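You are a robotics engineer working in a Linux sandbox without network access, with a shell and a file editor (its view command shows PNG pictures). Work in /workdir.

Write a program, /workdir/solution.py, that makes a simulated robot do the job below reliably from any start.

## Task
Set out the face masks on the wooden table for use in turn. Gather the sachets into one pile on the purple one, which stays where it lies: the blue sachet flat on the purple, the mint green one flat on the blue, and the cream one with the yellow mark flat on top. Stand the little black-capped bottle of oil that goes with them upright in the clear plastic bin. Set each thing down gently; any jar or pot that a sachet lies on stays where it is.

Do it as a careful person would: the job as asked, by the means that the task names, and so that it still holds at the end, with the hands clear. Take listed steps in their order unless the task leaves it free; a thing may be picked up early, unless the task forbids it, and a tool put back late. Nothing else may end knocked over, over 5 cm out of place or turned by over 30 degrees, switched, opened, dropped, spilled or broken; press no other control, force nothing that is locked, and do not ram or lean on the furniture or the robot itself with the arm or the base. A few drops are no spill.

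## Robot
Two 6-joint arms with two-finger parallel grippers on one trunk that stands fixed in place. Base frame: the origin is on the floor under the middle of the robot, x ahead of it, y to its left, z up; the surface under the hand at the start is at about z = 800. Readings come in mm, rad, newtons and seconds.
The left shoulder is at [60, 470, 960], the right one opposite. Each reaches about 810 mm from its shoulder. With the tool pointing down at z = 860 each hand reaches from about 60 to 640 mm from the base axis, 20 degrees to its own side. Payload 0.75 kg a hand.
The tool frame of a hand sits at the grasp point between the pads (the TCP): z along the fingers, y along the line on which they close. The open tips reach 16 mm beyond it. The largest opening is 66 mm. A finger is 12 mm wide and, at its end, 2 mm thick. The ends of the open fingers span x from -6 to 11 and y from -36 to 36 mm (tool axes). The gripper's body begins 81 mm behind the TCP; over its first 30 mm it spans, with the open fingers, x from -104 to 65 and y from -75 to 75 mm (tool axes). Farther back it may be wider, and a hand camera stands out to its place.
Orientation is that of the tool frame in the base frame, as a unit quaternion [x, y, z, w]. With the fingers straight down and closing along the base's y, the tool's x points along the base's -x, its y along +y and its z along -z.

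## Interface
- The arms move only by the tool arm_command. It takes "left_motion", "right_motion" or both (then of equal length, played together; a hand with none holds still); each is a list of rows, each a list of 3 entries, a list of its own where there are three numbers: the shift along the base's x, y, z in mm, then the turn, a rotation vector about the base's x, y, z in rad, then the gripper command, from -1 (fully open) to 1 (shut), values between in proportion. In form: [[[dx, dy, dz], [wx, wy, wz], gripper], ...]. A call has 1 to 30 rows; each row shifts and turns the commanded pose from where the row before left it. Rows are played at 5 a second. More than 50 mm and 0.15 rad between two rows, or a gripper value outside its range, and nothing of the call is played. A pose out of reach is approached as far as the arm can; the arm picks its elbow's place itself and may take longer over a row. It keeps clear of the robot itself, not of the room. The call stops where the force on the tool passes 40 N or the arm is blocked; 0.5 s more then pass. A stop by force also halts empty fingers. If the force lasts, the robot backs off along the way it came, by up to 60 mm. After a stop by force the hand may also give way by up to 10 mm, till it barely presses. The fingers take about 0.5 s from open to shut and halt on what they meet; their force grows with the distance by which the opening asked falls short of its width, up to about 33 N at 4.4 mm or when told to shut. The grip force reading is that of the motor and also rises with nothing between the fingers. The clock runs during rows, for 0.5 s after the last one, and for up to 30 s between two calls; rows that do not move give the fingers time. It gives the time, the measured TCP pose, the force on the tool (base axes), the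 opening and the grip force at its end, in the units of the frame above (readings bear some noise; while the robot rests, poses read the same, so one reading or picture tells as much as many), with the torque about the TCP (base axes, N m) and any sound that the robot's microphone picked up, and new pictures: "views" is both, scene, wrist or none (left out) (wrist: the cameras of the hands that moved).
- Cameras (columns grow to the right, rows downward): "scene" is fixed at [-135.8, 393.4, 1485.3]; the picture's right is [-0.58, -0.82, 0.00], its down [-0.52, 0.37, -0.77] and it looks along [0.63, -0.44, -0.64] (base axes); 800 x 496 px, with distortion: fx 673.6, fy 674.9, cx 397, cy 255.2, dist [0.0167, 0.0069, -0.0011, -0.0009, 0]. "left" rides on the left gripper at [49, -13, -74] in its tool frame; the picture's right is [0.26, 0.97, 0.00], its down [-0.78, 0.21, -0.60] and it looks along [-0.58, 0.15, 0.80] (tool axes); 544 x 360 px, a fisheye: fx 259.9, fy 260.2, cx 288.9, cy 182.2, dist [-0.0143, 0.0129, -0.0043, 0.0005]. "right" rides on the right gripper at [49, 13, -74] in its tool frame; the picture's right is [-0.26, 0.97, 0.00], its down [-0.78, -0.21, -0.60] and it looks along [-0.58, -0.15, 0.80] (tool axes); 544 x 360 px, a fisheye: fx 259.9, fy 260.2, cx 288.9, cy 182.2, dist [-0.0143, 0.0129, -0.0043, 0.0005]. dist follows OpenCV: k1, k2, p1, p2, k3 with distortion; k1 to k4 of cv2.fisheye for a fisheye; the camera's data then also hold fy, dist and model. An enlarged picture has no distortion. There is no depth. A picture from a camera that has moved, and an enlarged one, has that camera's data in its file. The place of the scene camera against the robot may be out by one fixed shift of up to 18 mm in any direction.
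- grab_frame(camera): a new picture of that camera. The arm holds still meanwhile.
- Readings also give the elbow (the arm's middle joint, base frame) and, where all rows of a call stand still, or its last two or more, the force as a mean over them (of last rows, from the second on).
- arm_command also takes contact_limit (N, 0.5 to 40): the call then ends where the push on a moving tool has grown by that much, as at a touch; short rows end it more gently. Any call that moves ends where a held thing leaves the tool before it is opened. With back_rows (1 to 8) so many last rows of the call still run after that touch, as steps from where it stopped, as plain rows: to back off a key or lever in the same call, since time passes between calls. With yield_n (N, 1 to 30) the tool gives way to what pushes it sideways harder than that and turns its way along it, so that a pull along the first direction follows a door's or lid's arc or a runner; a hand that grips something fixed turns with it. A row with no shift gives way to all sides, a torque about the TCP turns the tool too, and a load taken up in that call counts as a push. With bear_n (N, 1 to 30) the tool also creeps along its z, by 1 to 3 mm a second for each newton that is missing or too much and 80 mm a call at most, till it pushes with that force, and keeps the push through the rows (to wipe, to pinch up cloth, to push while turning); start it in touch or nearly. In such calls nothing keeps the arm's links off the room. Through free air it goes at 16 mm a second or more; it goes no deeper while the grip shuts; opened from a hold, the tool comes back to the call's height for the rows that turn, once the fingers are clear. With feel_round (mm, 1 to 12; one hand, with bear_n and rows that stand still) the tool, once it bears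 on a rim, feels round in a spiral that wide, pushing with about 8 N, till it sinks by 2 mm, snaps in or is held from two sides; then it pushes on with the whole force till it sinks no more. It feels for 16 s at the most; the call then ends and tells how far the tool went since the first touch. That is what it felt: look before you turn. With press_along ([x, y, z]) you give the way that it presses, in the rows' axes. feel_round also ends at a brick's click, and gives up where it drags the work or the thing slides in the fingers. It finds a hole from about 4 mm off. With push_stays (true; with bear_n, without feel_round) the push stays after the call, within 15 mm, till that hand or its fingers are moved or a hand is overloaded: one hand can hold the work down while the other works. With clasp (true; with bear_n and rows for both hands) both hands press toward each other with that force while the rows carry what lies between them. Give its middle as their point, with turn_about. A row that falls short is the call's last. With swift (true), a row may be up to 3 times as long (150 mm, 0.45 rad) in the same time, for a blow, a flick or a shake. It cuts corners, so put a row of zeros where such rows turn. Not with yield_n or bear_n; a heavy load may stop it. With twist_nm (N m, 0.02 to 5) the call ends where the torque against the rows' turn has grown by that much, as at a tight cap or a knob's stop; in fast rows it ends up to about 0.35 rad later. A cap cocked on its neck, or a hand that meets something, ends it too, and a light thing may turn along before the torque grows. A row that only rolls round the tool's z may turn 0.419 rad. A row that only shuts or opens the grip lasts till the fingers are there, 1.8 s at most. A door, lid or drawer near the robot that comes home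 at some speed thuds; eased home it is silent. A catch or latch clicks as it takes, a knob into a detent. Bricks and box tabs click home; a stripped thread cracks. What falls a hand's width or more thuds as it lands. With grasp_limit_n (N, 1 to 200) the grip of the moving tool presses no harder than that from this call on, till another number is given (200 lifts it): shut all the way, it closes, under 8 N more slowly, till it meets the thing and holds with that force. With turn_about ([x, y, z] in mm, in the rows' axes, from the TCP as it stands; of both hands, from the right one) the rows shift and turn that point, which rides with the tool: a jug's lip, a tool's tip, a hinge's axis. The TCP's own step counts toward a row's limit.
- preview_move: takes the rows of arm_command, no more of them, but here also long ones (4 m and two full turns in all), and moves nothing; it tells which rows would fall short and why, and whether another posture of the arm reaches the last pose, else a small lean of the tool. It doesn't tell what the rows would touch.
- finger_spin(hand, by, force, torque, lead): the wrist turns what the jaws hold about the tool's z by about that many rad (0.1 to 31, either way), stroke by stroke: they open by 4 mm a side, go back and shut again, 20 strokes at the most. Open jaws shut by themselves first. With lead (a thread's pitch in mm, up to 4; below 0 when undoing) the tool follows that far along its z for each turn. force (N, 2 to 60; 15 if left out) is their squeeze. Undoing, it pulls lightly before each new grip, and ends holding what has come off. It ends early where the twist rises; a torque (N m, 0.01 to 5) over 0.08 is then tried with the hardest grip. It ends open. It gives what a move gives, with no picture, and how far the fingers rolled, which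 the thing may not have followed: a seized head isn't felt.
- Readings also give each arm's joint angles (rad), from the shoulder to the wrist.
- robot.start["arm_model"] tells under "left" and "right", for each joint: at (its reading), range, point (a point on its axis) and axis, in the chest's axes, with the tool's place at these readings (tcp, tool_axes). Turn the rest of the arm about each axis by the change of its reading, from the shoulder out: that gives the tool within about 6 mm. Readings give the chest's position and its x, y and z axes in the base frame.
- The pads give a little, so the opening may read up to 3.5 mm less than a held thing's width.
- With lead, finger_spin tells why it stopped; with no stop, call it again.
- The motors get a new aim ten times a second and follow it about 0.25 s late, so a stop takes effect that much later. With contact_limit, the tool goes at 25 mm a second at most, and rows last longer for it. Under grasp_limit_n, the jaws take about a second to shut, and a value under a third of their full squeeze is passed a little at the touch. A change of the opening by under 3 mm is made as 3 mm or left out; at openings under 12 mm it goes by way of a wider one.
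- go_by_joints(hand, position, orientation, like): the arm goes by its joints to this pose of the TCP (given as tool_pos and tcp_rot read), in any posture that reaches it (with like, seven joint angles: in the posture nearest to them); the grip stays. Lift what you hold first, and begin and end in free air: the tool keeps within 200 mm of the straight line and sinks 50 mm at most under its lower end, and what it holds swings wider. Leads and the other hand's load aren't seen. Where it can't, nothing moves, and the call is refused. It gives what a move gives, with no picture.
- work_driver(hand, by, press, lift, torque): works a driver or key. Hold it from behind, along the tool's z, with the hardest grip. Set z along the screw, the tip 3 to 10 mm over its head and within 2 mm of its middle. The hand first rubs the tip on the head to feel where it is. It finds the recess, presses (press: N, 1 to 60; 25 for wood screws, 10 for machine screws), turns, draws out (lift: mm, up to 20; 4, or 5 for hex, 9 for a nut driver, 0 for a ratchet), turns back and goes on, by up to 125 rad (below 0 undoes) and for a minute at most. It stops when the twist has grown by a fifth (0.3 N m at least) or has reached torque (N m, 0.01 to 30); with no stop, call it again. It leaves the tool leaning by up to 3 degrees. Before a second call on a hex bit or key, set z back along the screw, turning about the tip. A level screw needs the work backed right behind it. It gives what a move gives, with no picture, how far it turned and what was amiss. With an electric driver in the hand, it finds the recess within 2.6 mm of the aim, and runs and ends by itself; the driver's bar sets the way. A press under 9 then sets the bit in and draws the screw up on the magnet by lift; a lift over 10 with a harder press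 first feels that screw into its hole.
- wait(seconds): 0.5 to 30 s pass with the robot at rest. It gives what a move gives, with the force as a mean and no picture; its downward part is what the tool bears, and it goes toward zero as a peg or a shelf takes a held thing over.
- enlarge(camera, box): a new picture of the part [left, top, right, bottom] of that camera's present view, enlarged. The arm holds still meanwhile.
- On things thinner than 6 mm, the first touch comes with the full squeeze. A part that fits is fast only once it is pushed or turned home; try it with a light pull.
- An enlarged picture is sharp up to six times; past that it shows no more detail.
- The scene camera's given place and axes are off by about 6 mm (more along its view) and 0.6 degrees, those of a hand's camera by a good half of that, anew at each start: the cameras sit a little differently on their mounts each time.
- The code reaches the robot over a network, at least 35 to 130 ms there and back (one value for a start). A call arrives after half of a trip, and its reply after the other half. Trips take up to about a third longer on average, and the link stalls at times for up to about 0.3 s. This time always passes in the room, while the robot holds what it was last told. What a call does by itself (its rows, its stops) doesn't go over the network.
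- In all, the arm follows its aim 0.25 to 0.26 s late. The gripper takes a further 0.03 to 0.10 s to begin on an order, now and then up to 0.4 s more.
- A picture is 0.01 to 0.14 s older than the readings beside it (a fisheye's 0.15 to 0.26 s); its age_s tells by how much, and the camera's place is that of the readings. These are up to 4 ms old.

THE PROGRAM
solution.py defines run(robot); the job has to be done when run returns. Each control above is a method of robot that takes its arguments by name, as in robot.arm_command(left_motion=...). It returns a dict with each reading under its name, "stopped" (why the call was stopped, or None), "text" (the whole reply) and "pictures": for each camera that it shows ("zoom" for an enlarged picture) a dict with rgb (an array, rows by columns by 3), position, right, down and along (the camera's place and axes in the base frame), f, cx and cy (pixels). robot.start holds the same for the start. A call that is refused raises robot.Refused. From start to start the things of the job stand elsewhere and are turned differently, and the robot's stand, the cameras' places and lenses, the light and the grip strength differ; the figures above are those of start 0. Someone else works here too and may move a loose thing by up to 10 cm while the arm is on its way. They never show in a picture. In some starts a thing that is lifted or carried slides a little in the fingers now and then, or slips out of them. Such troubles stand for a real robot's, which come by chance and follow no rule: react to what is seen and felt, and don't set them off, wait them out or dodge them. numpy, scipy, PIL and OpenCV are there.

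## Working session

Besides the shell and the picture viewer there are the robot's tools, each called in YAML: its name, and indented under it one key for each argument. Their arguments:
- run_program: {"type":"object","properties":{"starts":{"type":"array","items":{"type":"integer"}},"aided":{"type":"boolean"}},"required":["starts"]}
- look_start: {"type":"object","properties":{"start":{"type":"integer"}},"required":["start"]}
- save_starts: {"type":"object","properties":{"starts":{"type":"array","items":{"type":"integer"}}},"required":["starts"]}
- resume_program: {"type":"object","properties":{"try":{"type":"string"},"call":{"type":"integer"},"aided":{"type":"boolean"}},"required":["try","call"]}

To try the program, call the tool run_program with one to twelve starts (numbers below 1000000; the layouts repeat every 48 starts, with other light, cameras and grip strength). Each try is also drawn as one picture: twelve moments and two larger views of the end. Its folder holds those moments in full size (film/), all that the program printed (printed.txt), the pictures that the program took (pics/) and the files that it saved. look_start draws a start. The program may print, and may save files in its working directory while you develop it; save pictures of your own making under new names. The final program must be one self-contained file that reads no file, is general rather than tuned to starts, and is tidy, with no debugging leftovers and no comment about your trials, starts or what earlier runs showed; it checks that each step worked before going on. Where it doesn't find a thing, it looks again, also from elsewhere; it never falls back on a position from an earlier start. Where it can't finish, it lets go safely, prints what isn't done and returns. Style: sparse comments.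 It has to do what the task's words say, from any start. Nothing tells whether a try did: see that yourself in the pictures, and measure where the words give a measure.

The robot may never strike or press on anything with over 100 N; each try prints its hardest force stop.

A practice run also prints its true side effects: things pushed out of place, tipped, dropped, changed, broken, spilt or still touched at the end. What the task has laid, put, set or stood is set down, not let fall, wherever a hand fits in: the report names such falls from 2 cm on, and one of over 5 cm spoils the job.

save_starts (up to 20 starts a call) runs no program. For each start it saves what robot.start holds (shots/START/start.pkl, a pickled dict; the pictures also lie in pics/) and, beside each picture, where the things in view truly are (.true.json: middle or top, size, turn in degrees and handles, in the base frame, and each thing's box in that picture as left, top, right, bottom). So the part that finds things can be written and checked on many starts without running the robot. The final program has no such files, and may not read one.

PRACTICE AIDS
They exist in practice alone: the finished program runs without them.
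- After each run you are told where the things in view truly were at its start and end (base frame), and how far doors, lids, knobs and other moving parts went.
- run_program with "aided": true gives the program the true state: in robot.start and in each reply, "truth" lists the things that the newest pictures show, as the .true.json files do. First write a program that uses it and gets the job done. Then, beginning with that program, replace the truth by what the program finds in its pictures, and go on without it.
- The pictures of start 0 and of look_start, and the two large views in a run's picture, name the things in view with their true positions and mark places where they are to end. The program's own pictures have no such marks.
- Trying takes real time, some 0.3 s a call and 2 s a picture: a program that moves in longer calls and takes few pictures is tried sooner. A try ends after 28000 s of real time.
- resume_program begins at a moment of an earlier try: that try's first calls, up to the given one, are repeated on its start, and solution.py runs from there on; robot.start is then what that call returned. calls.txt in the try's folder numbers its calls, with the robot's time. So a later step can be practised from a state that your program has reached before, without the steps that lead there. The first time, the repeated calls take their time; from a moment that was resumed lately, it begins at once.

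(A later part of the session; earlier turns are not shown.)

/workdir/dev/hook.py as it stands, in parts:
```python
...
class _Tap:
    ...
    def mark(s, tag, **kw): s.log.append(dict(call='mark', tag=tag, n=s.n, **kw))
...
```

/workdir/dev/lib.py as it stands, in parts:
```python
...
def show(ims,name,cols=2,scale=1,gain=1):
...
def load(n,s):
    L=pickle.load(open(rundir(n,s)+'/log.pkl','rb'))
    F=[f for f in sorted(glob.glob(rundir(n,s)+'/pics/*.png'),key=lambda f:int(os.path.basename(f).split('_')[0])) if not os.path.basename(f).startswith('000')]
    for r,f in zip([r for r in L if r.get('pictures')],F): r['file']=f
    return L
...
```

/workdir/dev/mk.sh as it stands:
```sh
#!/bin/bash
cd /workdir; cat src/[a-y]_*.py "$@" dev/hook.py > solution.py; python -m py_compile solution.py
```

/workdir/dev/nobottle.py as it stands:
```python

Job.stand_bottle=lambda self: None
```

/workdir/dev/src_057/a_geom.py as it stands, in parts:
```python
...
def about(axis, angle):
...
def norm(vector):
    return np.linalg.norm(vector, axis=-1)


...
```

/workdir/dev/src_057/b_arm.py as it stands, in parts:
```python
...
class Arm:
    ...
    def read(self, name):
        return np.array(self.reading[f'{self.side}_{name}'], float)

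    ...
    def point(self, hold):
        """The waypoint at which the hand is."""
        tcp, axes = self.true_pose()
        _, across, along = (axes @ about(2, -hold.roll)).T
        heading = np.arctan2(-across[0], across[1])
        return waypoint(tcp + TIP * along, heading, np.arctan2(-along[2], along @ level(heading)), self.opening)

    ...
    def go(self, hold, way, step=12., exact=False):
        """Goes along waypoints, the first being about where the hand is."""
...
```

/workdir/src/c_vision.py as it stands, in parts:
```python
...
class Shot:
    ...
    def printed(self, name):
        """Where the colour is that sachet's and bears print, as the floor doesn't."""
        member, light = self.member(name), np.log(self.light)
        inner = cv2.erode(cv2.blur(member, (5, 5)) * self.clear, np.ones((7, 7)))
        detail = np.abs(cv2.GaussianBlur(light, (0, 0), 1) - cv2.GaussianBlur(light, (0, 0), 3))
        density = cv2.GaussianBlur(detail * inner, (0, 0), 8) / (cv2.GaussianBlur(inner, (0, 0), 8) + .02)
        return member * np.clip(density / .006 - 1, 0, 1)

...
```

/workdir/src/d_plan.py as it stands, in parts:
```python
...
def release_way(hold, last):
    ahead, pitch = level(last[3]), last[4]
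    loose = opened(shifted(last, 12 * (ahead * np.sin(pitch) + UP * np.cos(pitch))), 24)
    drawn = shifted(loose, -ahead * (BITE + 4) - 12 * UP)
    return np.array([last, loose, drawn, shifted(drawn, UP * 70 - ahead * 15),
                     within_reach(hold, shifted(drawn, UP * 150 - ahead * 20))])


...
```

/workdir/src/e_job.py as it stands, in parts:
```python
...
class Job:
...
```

run_program:
  starts: [5039,384,388,425,426,429,431,430,405,394,387,416]

```text
start 5039: the program ran to its end; ended at 395 s after 220 calls; force stops 0; side effects: none; picture: runs/058_start5039/film.png
truly, at the start (base frame, mm): oil dropper bottle middle [350.0, 182.0, 840.0], turned -90.0 degrees; clear organiser bin top [454.0, -113.0, 803.0], turned 76.0 degrees; face mask sachet middle [320.0, 42.0, 897.0], turned -90.0 degrees; face mask sachet middle [515.0, 195.0, 802.0], turned -64.0 degrees; face mask sachet middle [530.0, 392.0, 855.0], turned -90.0 degrees; face mask sachet middle [330.0, 322.0, 855.0], turned -90.0 degrees; cotton bud pot middle [320.0, 42.0, 847.0], turned -90.0 degrees; lid middle [350.0, 182.0, 874.0], turned -90.0 degrees; clear organiser bin middle [454.0, -113.0, 837.0], turned 76.0 degrees; clay mask jar middle [330.0, 322.0, 825.0], turned -90.0 degrees
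truly, at the end (base frame, mm): oil dropper bottle middle [455.0, -107.0, 843.0], turned -18.0 degrees; clear organiser bin top [454.0, -113.0, 803.0], turned 76.0 degrees; face mask sachet middle [513.0, 190.0, 807.0]; face mask sachet middle [515.0, 195.0, 802.0], turned -64.0 degrees; face mask sachet middle [514.0, 194.0, 811.0]; face mask sachet middle [516.0, 200.0, 815.0]; lid middle [330.0, 321.0, 848.0], turned -90.0 degrees; clay mask jar middle [330.0, 321.0, 825.0], turned -90.0 degrees; lid middle [530.0, 390.0, 848.0], turned -90.0 degrees; face cream jar middle [530.0, 390.0, 825.0], turned -90.0 degrees
Done: the sachets are piled and the bottle stands in the bin.

start 384: the program ran to its end; ended at 325 s after 173 calls; force stops 0; side effects: none; picture: runs/058_start384/film.png
truly, at the start (base frame, mm): oil dropper bottle middle [400.0, 64.0, 840.0], turned -90.0 degrees; clear organiser bin top [521.0, -115.0, 803.0], turned -176.0 degrees; face mask sachet middle [370.0, -76.0, 897.0], turned -90.0 degrees; face mask sachet middle [520.0, 162.0, 802.0], turned 95.0 degrees; face mask sachet middle [580.0, 274.0, 855.0], turned -90.0 degrees; face mask sachet middle [380.0, 204.0, 855.0], turned -90.0 degrees; cotton bud pot middle [370.0, -76.0, 847.0], turned -90.0 degrees; lid middle [400.0, 64.0, 874.0], turned -90.0 degrees; clear organiser bin middle [521.0, -115.0, 837.0], turned -176.0 degrees; clay mask jar middle [380.0, 204.0, 825.0], turned -90.0 degrees; face cream jar middle [580.0, 274.0, 825.0], turned -90.0 degrees
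truly, at the end (base frame, mm): oil dropper bottle middle [521.0, -116.0, 843.0], turned -140.0 degrees; clear organiser bin top [521.0, -115.0, 803.0], turned -176.0 degrees; face mask sachet middle [539.0, 142.0, 807.0]; face mask sachet middle [520.0, 162.0, 802.0], turned 95.0 degrees; face mask sachet middle [540.0, 163.0, 811.0]; face mask sachet middle [529.0, 163.0, 815.0]; lid middle [380.0, 204.0, 848.0], turned -90.0 degrees
Done: the sachets are piled and the bottle stands in the bin.

start 388: the program ran to its end; ended at 301 s after 182 calls; force stops 0; side effects: none; picture: runs/058_start388/film.png
truly, at the start (base frame, mm): oil dropper bottle middle [450.0, 66.0, 840.0], turned -90.0 degrees; face mask sachet middle [420.0, -74.0, 897.0], turned -90.0 degrees; face mask sachet middle [615.0, 119.0, 802.0], turned 141.0 degrees; face mask sachet middle [630.0, 276.0, 855.0], turned -90.0 degrees; face mask sachet middle [430.0, 206.0, 855.0], turned -90.0 degrees; cotton bud pot middle [420.0, -74.0, 847.0], turned -90.0 degrees; lid middle [450.0, 66.0, 874.0], turned -90.0 degrees; clear organiser bin middle [564.0, -148.0, 837.0], turned -175.0 degrees; clay mask jar middle [430.0, 206.0, 825.0], turned -90.0 degrees
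truly, at the end (base frame, mm): oil dropper bottle middle [564.0, -146.0, 843.0], turned -141.0 degrees; clear organiser bin top [564.0, -148.0, 803.0], turned -175.0 degrees; face mask sachet middle [630.0, 100.0, 807.0]; face mask sachet middle [615.0, 119.0, 802.0], turned 141.0 degrees; face mask sachet middle [620.0, 108.0, 811.0]; face mask sachet middle [613.0, 115.0, 815.0]; lid middle [430.0, 204.0, 848.0], turned -90.0 degrees
truly, parts that move: dial turns from 0 (shut) to 355 (open) degrees: 0 at the start, 0 to 0 on the way, 0 at the end
Done: the sachets are piled and the bottle stands in the bin.

start 425: the program ran to its end; ended at 316 s after 183 calls; force stops 0; side effects: none; picture: runs/058_start425/film.png
truly, at the start (base frame, mm): oil dropper bottle middle [383.0, -60.0, 840.0], turned -90.0 degrees; clear organiser bin top [526.0, -259.0, 803.0], turned -158.0 degrees; face mask sachet middle [353.0, -200.0, 897.0], turned -90.0 degrees; face mask sachet middle [586.0, -9.0, 802.0], turned -142.0 degrees; face mask sachet middle [563.0, 150.0, 855.0], turned -90.0 degrees; face mask sachet middle [363.0, 80.0, 855.0], turned -90.0 degrees; lid middle [383.0, -60.0, 874.0], turned -90.0 degrees; cotton bud pot middle [353.0, -200.0, 847.0], turned -90.0 degrees; clear organiser bin middle [526.0, -259.0, 837.0], turned -158.0 degrees
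truly, at the end (base frame, mm): oil dropper bottle middle [531.0, -255.0, 843.0], turned -116.0 degrees; clear organiser bin top [527.0, -261.0, 803.0], turned -158.0 degrees; face mask sachet middle [610.0, -16.0, 806.0]; face mask sachet middle [586.0, -9.0, 802.0], turned -142.0 degrees; face mask sachet middle [599.0, -15.0, 810.0]; face mask sachet middle [589.0, -5.0, 814.0]; cotton bud pot middle [353.0, -200.0, 847.0], turned -90.0 degrees; lid middle [531.0, -255.0, 877.0], turned -116.0 degrees; dial middle [0.0, -770.0, 868.0], turned to 0.0 degrees (shut 0.0, open 355.0)
truly, parts that move: dial turns from 0 (shut) to 355 (open) degrees: 0 at the start, 0 to 0 on the way, 0 at the end
Done: the sachets are piled and the bottle stands in the bin.

start 426: the program ran to its end; ended at 378 s after 224 calls; force stops 0; side effects: none; picture: runs/058_start426/film.png
truly, at the start (base frame, mm): oil dropper bottle middle [400.0, 155.0, 840.0], turned -90.0 degrees; clear organiser bin top [517.0, -124.0, 803.0], turned 86.0 degrees; face mask sachet middle [370.0, 15.0, 897.0], turned -90.0 degrees; face mask sachet middle [618.0, 98.0, 802.0], turned -87.0 degrees; face mask sachet middle [580.0, 365.0, 855.0], turned -90.0 degrees; face mask sachet middle [380.0, 295.0, 855.0], turned -90.0 degrees; cotton bud pot middle [370.0, 15.0, 847.0], turned -90.0 degrees; lid middle [400.0, 155.0, 874.0], turned -90.0 degrees; clay mask jar middle [380.0, 295.0, 825.0], turned -90.0 degrees; clear organiser bin middle [517.0, -124.0, 837.0], turned 86.0 degrees; face cream jar middle [580.0, 365.0, 825.0], turned -90.0 degrees
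truly, at the end (base frame, mm): oil dropper bottle middle [516.0, -102.0, 843.0], turned -56.0 degrees; clear organiser bin top [515.0, -126.0, 803.0], turned 86.0 degrees; face mask sachet middle [613.0, 94.0, 807.0]; face mask sachet middle [618.0, 98.0, 802.0], turned -87.0 degrees; face mask sachet middle [615.0, 98.0, 811.0]; face mask sachet middle [617.0, 99.0, 815.0]; lid middle [380.0, 295.0, 848.0], turned -90.0 degrees; clay mask jar middle [380.0, 295.0, 825.0], turned -90.0 degrees; lid middle [580.0, 363.0, 848.0], turned -90.0 degrees; face cream jar middle [580.0, 363.0, 825.0], turned -90.0 degrees
Done: the sachets are piled and the bottle stands in the bin.

start 429: the program ran to its end; ended at 319 s after 180 calls; force stops 0; side effects: none; picture: runs/058_start429/film.png
truly, at the start (base frame, mm): oil dropper bottle middle [350.0, 25.0, 840.0], turned -90.0 degrees; clear organiser bin top [480.0, -165.0, 803.0], turned 0.0 degrees; face mask sachet middle [320.0, -115.0, 897.0], turned -90.0 degrees; face mask sachet middle [585.0, 68.0, 802.0], turned -155.0 degrees; face mask sachet middle [530.0, 235.0, 855.0], turned -90.0 degrees; face mask sachet middle [330.0, 165.0, 855.0], turned -90.0 degrees; cotton bud pot middle [320.0, -115.0, 847.0], turned -90.0 degrees; lid middle [350.0, 25.0, 874.0], turned -90.0 degrees; clay mask jar middle [330.0, 165.0, 825.0], turned -90.0 degrees; clear organiser bin middle [480.0, -165.0, 837.0], turned 0.0 degrees; face cream jar middle [530.0, 235.0, 825.0], turned -90.0 degrees
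truly, at the end (base frame, mm): oil dropper bottle middle [484.0, -163.0, 843.0], turned -129.0 degrees; clear organiser bin top [480.0, -165.0, 803.0], turned 0.0 degrees; face mask sachet middle [588.0, 87.0, 807.0]; face mask sachet middle [585.0, 68.0, 802.0], turned -155.0 degrees; face mask sachet middle [608.0, 81.0, 810.0]; face mask sachet middle [594.0, 74.0, 815.0]
Done: the sachets are piled and the bottle stands in the bin.

start 431: the program ran to its end; ended at 390 s after 219 calls; force stops 0; side effects: none; picture: runs/058_start431/film.png
truly, at the start (base frame, mm): oil dropper bottle middle [350.0, 182.0, 840.0], turned -90.0 degrees; clear organiser bin top [454.0, -113.0, 803.0], turned 76.0 degrees; face mask sachet middle [320.0, 42.0, 897.0], turned -90.0 degrees; face mask sachet middle [515.0, 195.0, 802.0], turned -64.0 degrees; face mask sachet middle [530.0, 392.0, 855.0], turned -90.0 degrees; face mask sachet middle [330.0, 322.0, 855.0], turned -90.0 degrees; cotton bud pot middle [320.0, 42.0, 847.0], turned -90.0 degrees; lid middle [350.0, 182.0, 874.0], turned -90.0 degrees; clay mask jar middle [330.0, 322.0, 825.0], turned -90.0 degrees; clear organiser bin middle [454.0, -113.0, 837.0], turned 76.0 degrees; face cream jar middle [530.0, 392.0, 825.0], turned -90.0 degrees
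truly, at the end (base frame, mm): oil dropper bottle middle [451.0, -112.0, 843.0], turned -29.0 degrees; clear organiser bin top [454.0, -113.0, 803.0], turned 76.0 degrees; face mask sachet middle [515.0, 185.0, 807.0]; face mask sachet middle [515.0, 195.0, 802.0], turned -64.0 degrees; face mask sachet middle [514.0, 195.0, 811.0]; face mask sachet middle [515.0, 198.0, 815.0]; lid middle [330.0, 322.0, 848.0], turned -90.0 degrees; clay mask jar middle [330.0, 322.0, 825.0], turned -90.0 degrees; lid middle [530.0, 391.0, 848.0], turned -90.0 degrees; face cream jar middle [530.0, 391.0, 825.0], turned -90.0 degrees
Done: the sachets are piled and the bottle stands in the bin.

start 430: the program ran to its end; ended at 343 s after 190 calls; force stops 0; side effects: none; picture: runs/058_start430/film.png
truly, at the start (base frame, mm): oil dropper bottle middle [400.0, 101.0, 840.0], turned -90.0 degrees; clear organiser bin top [501.0, -153.0, 803.0], turned 3.0 degrees; face mask sachet middle [370.0, -39.0, 897.0], turned -90.0 degrees; face mask sachet middle [578.0, 159.0, 802.0], turned -180.0 degrees; face mask sachet middle [580.0, 311.0, 855.0], turned -90.0 degrees; face mask sachet middle [380.0, 241.0, 855.0], turned -90.0 degrees; cotton bud pot middle [370.0, -39.0, 847.0], turned -90.0 degrees; clay mask jar middle [380.0, 241.0, 825.0], turned -90.0 degrees; lid middle [400.0, 101.0, 874.0], turned -90.0 degrees; clear organiser bin middle [501.0, -153.0, 837.0], turned 3.0 degrees
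truly, at the end (base frame, mm): oil dropper bottle middle [494.0, -149.0, 843.0], turned -144.0 degrees; clear organiser bin top [501.0, -153.0, 803.0], turned 3.0 degrees; face mask sachet middle [603.0, 143.0, 806.0]; face mask sachet middle [578.0, 159.0, 803.0]; face mask sachet middle [584.0, 152.0, 810.0]; face mask sachet middle [550.0, 157.0, 813.0]; lid middle [380.0, 241.0, 848.0], turned -90.0 degrees; clay mask jar middle [380.0, 241.0, 825.0], turned -90.0 degrees; lid middle [580.0, 311.0, 848.0], turned -90.0 degrees; dial middle [-50.0, -720.0, 868.0], turned to 0.0 degrees (shut 0.0, open 355.0)
truly, parts that move: dial turns from 0 (shut) to 355 (open) degrees: 0 at the start, 0 to 0 on the way, 0 at the end
Done: the sachets are piled and the bottle stands in the bin.

start 405: the program ran to its end; ended at 317 s after 189 calls; force stops 0; side effects: none; picture: runs/058_start405/film.png
truly, at the start (base frame, mm): oil dropper bottle middle [400.0, 69.0, 840.0], turned -90.0 degrees; clear organiser bin top [527.0, -109.0, 803.0], turned 2.0 degrees; face mask sachet middle [370.0, -71.0, 897.0], turned -90.0 degrees; face mask sachet middle [536.0, 114.0, 802.0], turned 62.0 degrees; face mask sachet middle [580.0, 279.0, 855.0], turned -90.0 degrees; face mask sachet middle [380.0, 209.0, 855.0], turned -90.0 degrees; cotton bud pot middle [370.0, -71.0, 847.0], turned -90.0 degrees; lid middle [400.0, 69.0, 874.0], turned -90.0 degrees; clear organiser bin middle [527.0, -109.0, 837.0], turned 2.0 degrees; clay mask jar middle [380.0, 209.0, 825.0], turned -90.0 degrees; face cream jar middle [580.0, 279.0, 825.0], turned -90.0 degrees
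truly, at the end (base frame, mm): oil dropper bottle middle [530.0, -105.0, 843.0], turned -140.0 degrees; clear organiser bin top [527.0, -109.0, 803.0], turned 2.0 degrees; face mask sachet middle [546.0, 105.0, 807.0]; face mask sachet middle [536.0, 114.0, 802.0], turned 62.0 degrees; face mask sachet middle [533.0, 105.0, 811.0]; face mask sachet middle [543.0, 140.0, 814.0]; lid middle [380.0, 208.0, 848.0], turned -90.0 degrees; clay mask jar middle [380.0, 208.0, 825.0], turned -90.0 degrees
Done: the sachets are piled and the bottle stands in the bin.

start 394: the program ran to its end; ended at 382 s after 213 calls; force stops 0; side effects: none; picture: runs/058_start394/film.png
truly, at the start (base frame, mm): oil dropper bottle middle [450.0, 149.0, 840.0], turned -90.0 degrees; clear organiser bin top [581.0, -108.0, 803.0], turned -8.0 degrees; face mask sachet middle [420.0, 9.0, 897.0], turned -90.0 degrees; face mask sachet middle [610.0, 174.0, 802.0], turned -140.0 degrees; face mask sachet middle [630.0, 359.0, 855.0], turned -90.0 degrees; face mask sachet middle [430.0, 289.0, 855.0], turned -90.0 degrees; cotton bud pot middle [420.0, 9.0, 847.0], turned -90.0 degrees; lid middle [450.0, 149.0, 874.0], turned -90.0 degrees; clay mask jar middle [430.0, 289.0, 825.0], turned -90.0 degrees; clear organiser bin middle [581.0, -108.0, 837.0], turned -8.0 degrees; face cream jar middle [630.0, 359.0, 825.0], turned -90.0 degrees
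truly, at the end (base frame, mm): oil dropper bottle middle [582.0, -128.0, 843.0], turned -70.0 degrees; clear organiser bin top [581.0, -108.0, 803.0], turned -8.0 degrees; face mask sachet middle [633.0, 171.0, 807.0]; face mask sachet middle [610.0, 174.0, 802.0], turned -140.0 degrees; face mask sachet middle [618.0, 176.0, 810.0]; face mask sachet middle [614.0, 176.0, 814.0]; lid middle [430.0, 289.0, 848.0], turned -90.0 degrees; clay mask jar middle [430.0, 289.0, 825.0], turned -90.0 degrees; dial middle [0.0, -720.0, 868.0], turned to 0.0 degrees (shut 0.0, open 355.0); kitchen timer middle [0.0, -720.0, 837.0], turned -170.0 degrees
truly, parts that move: dial turns from 0 (shut) to 355 (open) degrees: 0 at the start, 0 to 0 on the way, 0 at the end
Done: the sachets are piled and the bottle stands in the bin.

start 387: the program ran to its end; ended at 333 s after 176 calls; force stops 0; side effects: none; picture: runs/058_start387/film.png
truly, at the start (base frame, mm): oil dropper bottle middle [350.0, 66.0, 840.0], turned -90.0 degrees; clear organiser bin top [451.0, -131.0, 803.0], turned 4.0 degrees; face mask sachet middle [320.0, -74.0, 897.0], turned -90.0 degrees; face mask sachet middle [555.0, 116.0, 802.0], turned -172.0 degrees; face mask sachet middle [530.0, 276.0, 855.0], turned -90.0 degrees; face mask sachet middle [330.0, 206.0, 855.0], turned -90.0 degrees; cotton bud pot middle [320.0, -74.0, 847.0], turned -90.0 degrees; lid middle [350.0, 66.0, 874.0], turned -90.0 degrees; clear organiser bin middle [451.0, -131.0, 837.0], turned 4.0 degrees; clay mask jar middle [330.0, 206.0, 825.0], turned -90.0 degrees; face cream jar middle [530.0, 276.0, 825.0], turned -90.0 degrees
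truly, at the end (base frame, mm): oil dropper bottle middle [448.0, -127.0, 843.0], turned -151.0 degrees; clear organiser bin top [451.0, -131.0, 803.0], turned 4.0 degrees; face mask sachet middle [558.0, 114.0, 807.0]; face mask sachet middle [555.0, 116.0, 802.0], turned -172.0 degrees; face mask sachet middle [571.0, 112.0, 811.0]; face mask sachet middle [564.0, 106.0, 815.0]; lid middle [330.0, 204.0, 848.0], turned -90.0 degrees; lid middle [530.0, 275.0, 848.0], turned -90.0 degrees; clay mask jar middle [330.0, 204.0, 825.0], turned -90.0 degrees
Done: the sachets are piled and the bottle stands in the bin.

start 416: the program ran to its end; ended at 314 s after 176 calls; force stops 0; side effects: none; picture: runs/058_start416/film.png
truly, at the start (base frame, mm): oil dropper bottle middle [400.0, 110.0, 840.0], turned -90.0 degrees; clear organiser bin top [511.0, -128.0, 803.0], turned 2.0 degrees; face mask sachet middle [370.0, -30.0, 897.0], turned -90.0 degrees; face mask sachet middle [608.0, 88.0, 802.0], turned -169.0 degrees; face mask sachet middle [580.0, 320.0, 855.0], turned -90.0 degrees; face mask sachet middle [380.0, 250.0, 855.0], turned -90.0 degrees; cotton bud pot middle [370.0, -30.0, 847.0], turned -90.0 degrees; lid middle [400.0, 110.0, 874.0], turned -90.0 degrees; clear organiser bin middle [511.0, -128.0, 837.0], turned 2.0 degrees; clay mask jar middle [380.0, 250.0, 825.0], turned -90.0 degrees; face cream jar middle [580.0, 320.0, 825.0], turned -90.0 degrees
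truly, at the end (base frame, mm): oil dropper bottle middle [512.0, -128.0, 843.0], turned -135.0 degrees; clear organiser bin top [511.0, -128.0, 803.0], turned 2.0 degrees; face mask sachet middle [622.0, 81.0, 807.0]; face mask sachet middle [608.0, 88.0, 802.0], turned -169.0 degrees; face mask sachet middle [611.0, 86.0, 811.0]; face mask sachet middle [610.0, 86.0, 815.0]; lid middle [380.0, 250.0, 848.0], turned -90.0 degrees; clay mask jar middle [380.0, 250.0, 825.0], turned -90.0 degrees; lid middle [580.0, 317.0, 848.0], turned -90.0 degrees
Done: the sachets are piled and the bottle stands in the bin.
```

```bash
cd /workdir; cp solution.py dev/final_058.py; ls runs/058_start430/pics | grep png | tr '\n' ' '; echo; ls runs/058_start405/pics | grep png | tr '\n' ' '; sed -n 100,150p runs/058_start430/calls.txt | cut -c1-150
```

```text
000_left.png 000_right.png 000_scene.png 007_left.png 011_left.png 015_left.png 020_right.png 024_right.png 030_left.png 033_left.png 037_left.png 053_left.png 057_left.png 060_left.png 072_left.png 076_left.png 079_left.png 084_left.png 106_left.png 110_left.png 113_left.png 122_left.png 125_left.png 129_left.png 132_left.png 147_left.png 150_left.png 153_left.png 163_left.png 166_left.png 170_right.png 174_right.png 177_right.png 182_left.png 186_right.png 191_right.png 200_right.png 222_right.png 
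000_left.png 000_right.png 000_scene.png 007_left.png 011_left.png 015_left.png 020_right.png 024_right.png 028_right.png 031_right.png 036_right.png 054_right.png 058_right.png 061_right.png 074_left.png 078_left.png 081_left.png 085_left.png 099_left.png 102_left.png 106_left.png 115_left.png 119_left.png 122_left.png 126_left.png 142_left.png 146_left.png 149_left.png 160_left.png 163_left.png 168_right.png 172_right.png 175_right.png 178_right.png 182_right.png 186_right.png 197_right.png 220_right.png 100 187.8 s arm_command
101 188.9 s wait
102 188.9 s grab_frame
103 191.2 s arm_command
104 192.3 s wait
105 192.4 s grab_frame
106 194.6 s arm_command
107 195.7 s wait
108 195.8 s grab_frame
109 197.3 s arm_command
110 198.1 s arm_command
111 199.7 s arm_command
112 200.7 s arm_command
113 201.8 s wait
114 203.6 s arm_command
115 206.0 s arm_command
116 207.7 s arm_command
117 208.8 s arm_command
118 209.8 s wait
119 214.0 s arm_command
120 215.1 s wait
121 215.2 s grab_frame
122 220.9 s arm_command
123 222.0 s wait
124 222.1 s grab_frame
125 224.0 s arm_command
126 225.1 s wait
127 225.1 s grab_frame
128 229.8 s arm_command
129 230.5 s arm_command
130 231.5 s arm_command
131 233.9 s arm_command
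132 236.7 s arm_command
133 243.1 s arm_command
134 244.3 s wait
135 244.4 s grab_frame
136 246.1 s arm_command
137 247.2 s wait
138 247.3 s grab_frame
139 251.7 s arm_command
140 254.5 s arm_command
141 255.6 s wait
142 255.7 s grab_frame
143 257.7 s arm_command
144 258.8 s wait
145 258.9 s grab_frame
146 261.5 s arm_command
147 262.5 s wait
148 262.6 s grab_frame
149 267.4 s arm_command
150 270.8 s arm_command
```

```bash
cd /workdir; python - <<'E'
exec(open('dev/lib.py').read())
r=lambda s,n: cv2.imread(f'runs/058_start{s}/pics/{n}.png')[:,:,::-1]
show([r(430,'147_left'),r(430,'153_left'),r(430,'163_left'),r(405,'142_left'),r(405,'149_left'),r(405,'160_left')],'a',cols=3,gain=1.5)
E
dev/mk.sh dev/spy.py dev/nobottle.py
```

```text
(no output)
```

View /workdir/view/a.png

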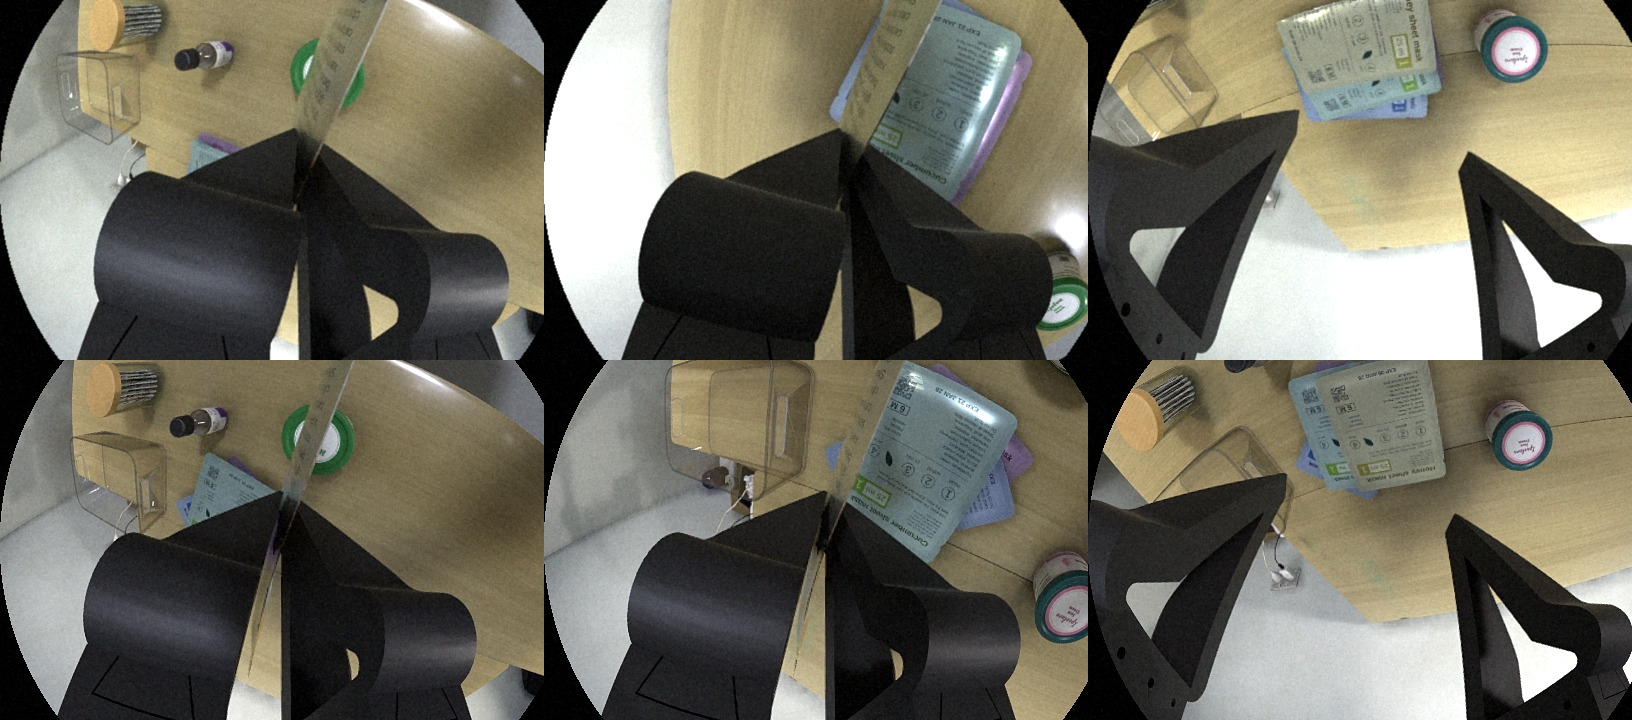

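run_program:
  starts: [430,405]
  aided: true

```text
start 430: the program ran to its end; ended at 246 s after 130 calls; force stops 0; side effects: none; picture: runs/059_start430/film.png
truly, at the start (base frame, mm): oil dropper bottle middle [400.0, 101.0, 840.0], turned -90.0 degrees; clear organiser bin top [501.0, -153.0, 803.0], turned 3.0 degrees; face mask sachet middle [370.0, -39.0, 897.0], turned -90.0 degrees; face mask sachet middle [578.0, 159.0, 802.0], turned -180.0 degrees; face mask sachet middle [580.0, 311.0, 855.0], turned -90.0 degrees; face mask sachet middle [380.0, 241.0, 855.0], turned -90.0 degrees; cotton bud pot middle [370.0, -39.0, 847.0], turned -90.0 degrees; clay mask jar middle [380.0, 241.0, 825.0], turned -90.0 degrees; lid middle [400.0, 101.0, 874.0], turned -90.0 degrees; clear organiser bin middle [501.0, -153.0, 837.0], turned 3.0 degrees
truly, at the end (base frame, mm): oil dropper bottle middle [400.0, 101.0, 840.0], turned -90.0 degrees; clear organiser bin top [501.0, -153.0, 803.0], turned 3.0 degrees; face mask sachet middle [604.0, 143.0, 806.0]; face mask sachet middle [578.0, 159.0, 802.0], turned -180.0 degrees; face mask sachet middle [601.0, 155.0, 811.0]; face mask sachet middle [595.0, 157.0, 815.0]; lid middle [380.0, 240.0, 848.0], turned -90.0 degrees; clay mask jar middle [380.0, 240.0, 825.0], turned -90.0 degrees; dial middle [-50.0, -720.0, 868.0], turned to 0.0 degrees (shut 0.0, open 355.0); lid middle [580.0, 310.0, 848.0], turned -90.0 degrees
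truly, parts that move: dial turns from 0 (shut) to 355 (open) degrees: 0 at the start, 0 to 0 on the way, 0 at the end
views 5
bl lu f102 p20 w1.9/1 w1.9/1 >-1 p57/58 s0 o20 (9 -2 t7) 
mi lu f90 p20 w1.9/0 w1.9/3 >-1 p57/58 s0 (7 4 t3) 
cr lu f90 p20 w1.1/1 w1.1/0 >+0 p57/58 s0 (7 1 t6) Done: the sachets are piled and the bottle stands in the bin.
M238

start 405: the program ran to its end; ended at 222 s after 129 calls; force stops 0; side effects: none; picture: runs/059_start405/film.png
truly, at the start (base frame, mm): oil dropper bottle middle [400.0, 69.0, 840.0], turned -90.0 degrees; clear organiser bin top [527.0, -109.0, 803.0], turned 2.0 degrees; face mask sachet middle [370.0, -71.0, 897.0], turned -90.0 degrees; face mask sachet middle [536.0, 114.0, 802.0], turned 62.0 degrees; face mask sachet middle [580.0, 279.0, 855.0], turned -90.0 degrees; face mask sachet middle [380.0, 209.0, 855.0], turned -90.0 degrees; cotton bud pot middle [370.0, -71.0, 847.0], turned -90.0 degrees; lid middle [400.0, 69.0, 874.0], turned -90.0 degrees; clear organiser bin middle [527.0, -109.0, 837.0], turned 2.0 degrees; clay mask jar middle [380.0, 209.0, 825.0], turned -90.0 degrees; face cream jar middle [580.0, 279.0, 825.0], turned -90.0 degrees
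truly, at the end (base frame, mm): oil dropper bottle middle [400.0, 69.0, 840.0], turned -90.0 degrees; clear organiser bin top [527.0, -109.0, 803.0], turned 2.0 degrees; face mask sachet middle [552.0, 96.0, 807.0]; face mask sachet middle [536.0, 114.0, 802.0], turned 62.0 degrees; face mask sachet middle [541.0, 96.0, 811.0]; face mask sachet middle [542.0, 105.0, 815.0]; lid middle [380.0, 209.0, 848.0], turned -90.0 degrees; clay mask jar middle [380.0, 209.0, 825.0], turned -90.0 degrees
views 5
bl ld f0 p20 w1.8/0 Tnan >-7 p47/48 s0 o20 (1 0 t3) 
mi lu f114 p20 w2.2/3 w1.8/0 >-77 p57/58 s0 (9 -6 t2) 
cr lu f90 p20 w2.2/1 w2.2/0 >-78 p38/39 s0 (1 4 t1) Done: the sachets are piled and the bottle stands in the bin.
M239
```

```bash
cd /workdir; export OMP_NUM_THREADS=1 OPENBLAS_NUM_THREADS=1; cat > dev/laystat.py <<'E'
import glob,re,sys,numpy as np,collections
R=[]
for f in sorted(glob.glob('runs/0*_start*/printed.txt')):
    k,s=map(int,re.findall(r'\d+',f))
    if k<int(sys.argv[1]) or k in (47,48,49): continue
    for m in re.finditer(r'\n(bl|mi|cr) (\w\w) f(\d+) p\d+ (.*?)>([+-]\d+) p(\d+)/(\d+) s(\d+)( o\d+)?.*?\((-?\d+) (-?\d+) t(-?\d+)\)',open(f).read()):
        R.append((k,s,m[1],m[2],int(m[3]),int(m[6]),int(m[7]),int(m[8]),int(m[10]),int(m[11]),int(m[12]),m[4]))
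G=collections.defaultdict(list)
for r in R: G[(r[2],'long' if 60<r[4]<120 else 'short',r[5])].append(r[8:10])
for g in sorted(G):
    a=np.array(G[g]); print(g,len(a),np.percentile(a[:,0],[0,10,50,90,100]).round(),np.percentile(a[:,1],[0,50,100]).round())
for r in R:
    if r[8]<-10 or abs(r[9])>12 or r[8]>17: print(r)
E
python dev/laystat.py 36
```

```text
('bl', 'long', 38) 5 [-9. -5.  0.  3.  3.] [0. 5. 9.]
('bl', 'long', 47) 26 [-25. -10.   1.   6.  23.] [-17.  -1.   9.]
('bl', 'long', 57) 15 [ 3.  6. 10. 12. 15.] [-18.  -4.   3.]
('bl', 'long', 67) 4 [ 1.  2.  4.  8. 10.] [-5.  0.  4.]
('bl', 'short', 38) 6 [-5. -4. -2. -1.  0.] [-15.  -1.   3.]
('bl', 'short', 47) 7 [-6. -5. -2.  1.  1.] [-3.  0.  7.]
('bl', 'short', 57) 11 [-1.  0.  2.  7.  8.] [-8.  1.  9.]
('bl', 'short', 67) 5 [-6. -4.  4.  7.  8.] [-5. -1.  4.]
('cr', 'long', 38) 32 [-11.  -7.  -4.   1.   3.] [-5.  0.  5.]
('cr', 'long', 47) 23 [-12.  -9.  -4.   1.   4.] [-5. -1.  9.]
('cr', 'long', 57) 13 [-12. -10.   0.   7.  15.] [-7. -2.  5.]
('mi', 'long', 38) 22 [-10.  -6.  -4.   0.   1.] [-5.  1.  4.]
('mi', 'long', 47) 25 [-16. -10.  -1.   3.   3.] [-5. -1.  3.]
('mi', 'long', 57) 22 [-27. -12.  -0.   8.  18.] [-21.  -2.   7.]
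(36, 211, 'bl', 'rd', 0, 38, 39, 0, -3, -13, -12, 'w2.4/0 ')
(36, 211, 'mi', 'lu', 90, 47, 48, 20, -16, 1, -1, 'w1.9/2 w1.9/1 ')
(36, 214, 'bl', 'rd', 0, 38, 39, 20, -2, -15, -19, 'w1.7/1 ')
(36, 235, 'bl', 'lu', 102, 57, 58, 0, 8, -18, -13, 'w1.6/0 w1.9/1 ')
(40, 308, 'mi', 'lu', 90, 57, 58, 0, -12, 6, -2, 'w1.6/1 w1.9/2 ')
(40, 311, 'cr', 'lu', 90, 47, 48, 0, -12, 6, 4, 'w1.9/3 w2.0/1 T0.21 ')
(40, 320, 'bl', 'lu', 102, 47, 48, 0, 23, -11, -7, 'w2.0/0 w2.0/3 ')
(40, 327, 'mi', 'lu', 90, 57, 58, 0, -15, 0, 1, 'w1.8/0 w2.0/4 ')
(44, 39, 'cr', 'lu', 90, 57, 58, 0, -12, -2, -5, 'w2.0/1 w2.0/0 ')
(50, 337, 'bl', 'ru', 90, 47, 48, 45, -17, 7, 9, 'w1.5/0 w1.5/2 ')
(50, 337, 'mi', 'lu', 90, 57, 58, 0, -27, -2, 0, 'w1.3/0 w2.1/3 ')
(50, 338, 'cr', 'lu', 102, 38, 39, 0, -11, 3, 7, 'w2.1/2 w2.1/2 ')
(50, 340, 'bl', 'lu', 102, 47, 48, 0, 6, -17, -6, 'w1.9/2 w1.3/1 ')
(50, 345, 'bl', 'ru', 90, 47, 48, 20, -18, 4, 6, 'w1.9/1 w2.6/0 ')
(50, 345, 'mi', 'lu', 90, 47, 48, 0, -15, -5, -6, 'w1.3/0 w1.9/2 ')
(50, 345, 'cr', 'lu', 90, 38, 39, 0, -11, 1, 8, 'w1.9/1 w1.9/1 ')
(50, 377, 'bl', 'ru', 90, 47, 48, 0, -25, -3, 0, 'w1.5/1 w1.6/1 ')
(56, 5047, 'mi', 'lu', 90, 47, 48, 0, -13, 1, -1, 'w1.6/2 w2.0/1 ')
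(56, 5088, 'mi', 'lu', 114, 57, 58, 0, 18, -21, 2, 'w1.1/1 w1.1/1 ')
```

```bash
cd /workdir; cat > dev/stages.py <<'E'


_lay=Job.lay
def _l(self,name,lay,least):
    self._lay=lay; return _lay(self,name,lay,least)
Job.lay=_l
def _withdraw(self,last):
    hold,self.load=self.load.hold,None
    arm,away=self.arms[hold.side],release_way(hold,last)
    name=self.piled[-1]; aim=self.world[name][:3]+self._lay.offset
    def st(tag):
        arm.robot.grab_frame(camera=hold.side)
        T=[np.array(t['centre']) for t in TAP.truth or [] if t['name']=='face mask sachet' and 'centre' in t and t['centre'][2]<852 and norm((np.array(t['centre'])-aim)[:2])<70]
        if T:
            c=max(T,key=lambda c:c[2]); e=(c-aim)@about(2,last[3]); print('%s%d,%d,%d'%(tag,*e.round()),end=' ')
            TAP.mark('stage',name=name,stage=tag,e=e,tip=(arm.point(hold)[:3]-aim)@about(2,last[3]),lay=tuple(self._lay),width=float(arm.read('width')))
    st('A')
    arm.go(hold,away[:2],6); st('B')
    arm.go(hold,away[1:3],5); st('C')
    arm.go(hold,away[2:],15); st('D')
Job.withdraw=_withdraw
E
dev/mk.sh dev/spy.py dev/nobottle.py dev/stages.py
```

```text
(no output)
```

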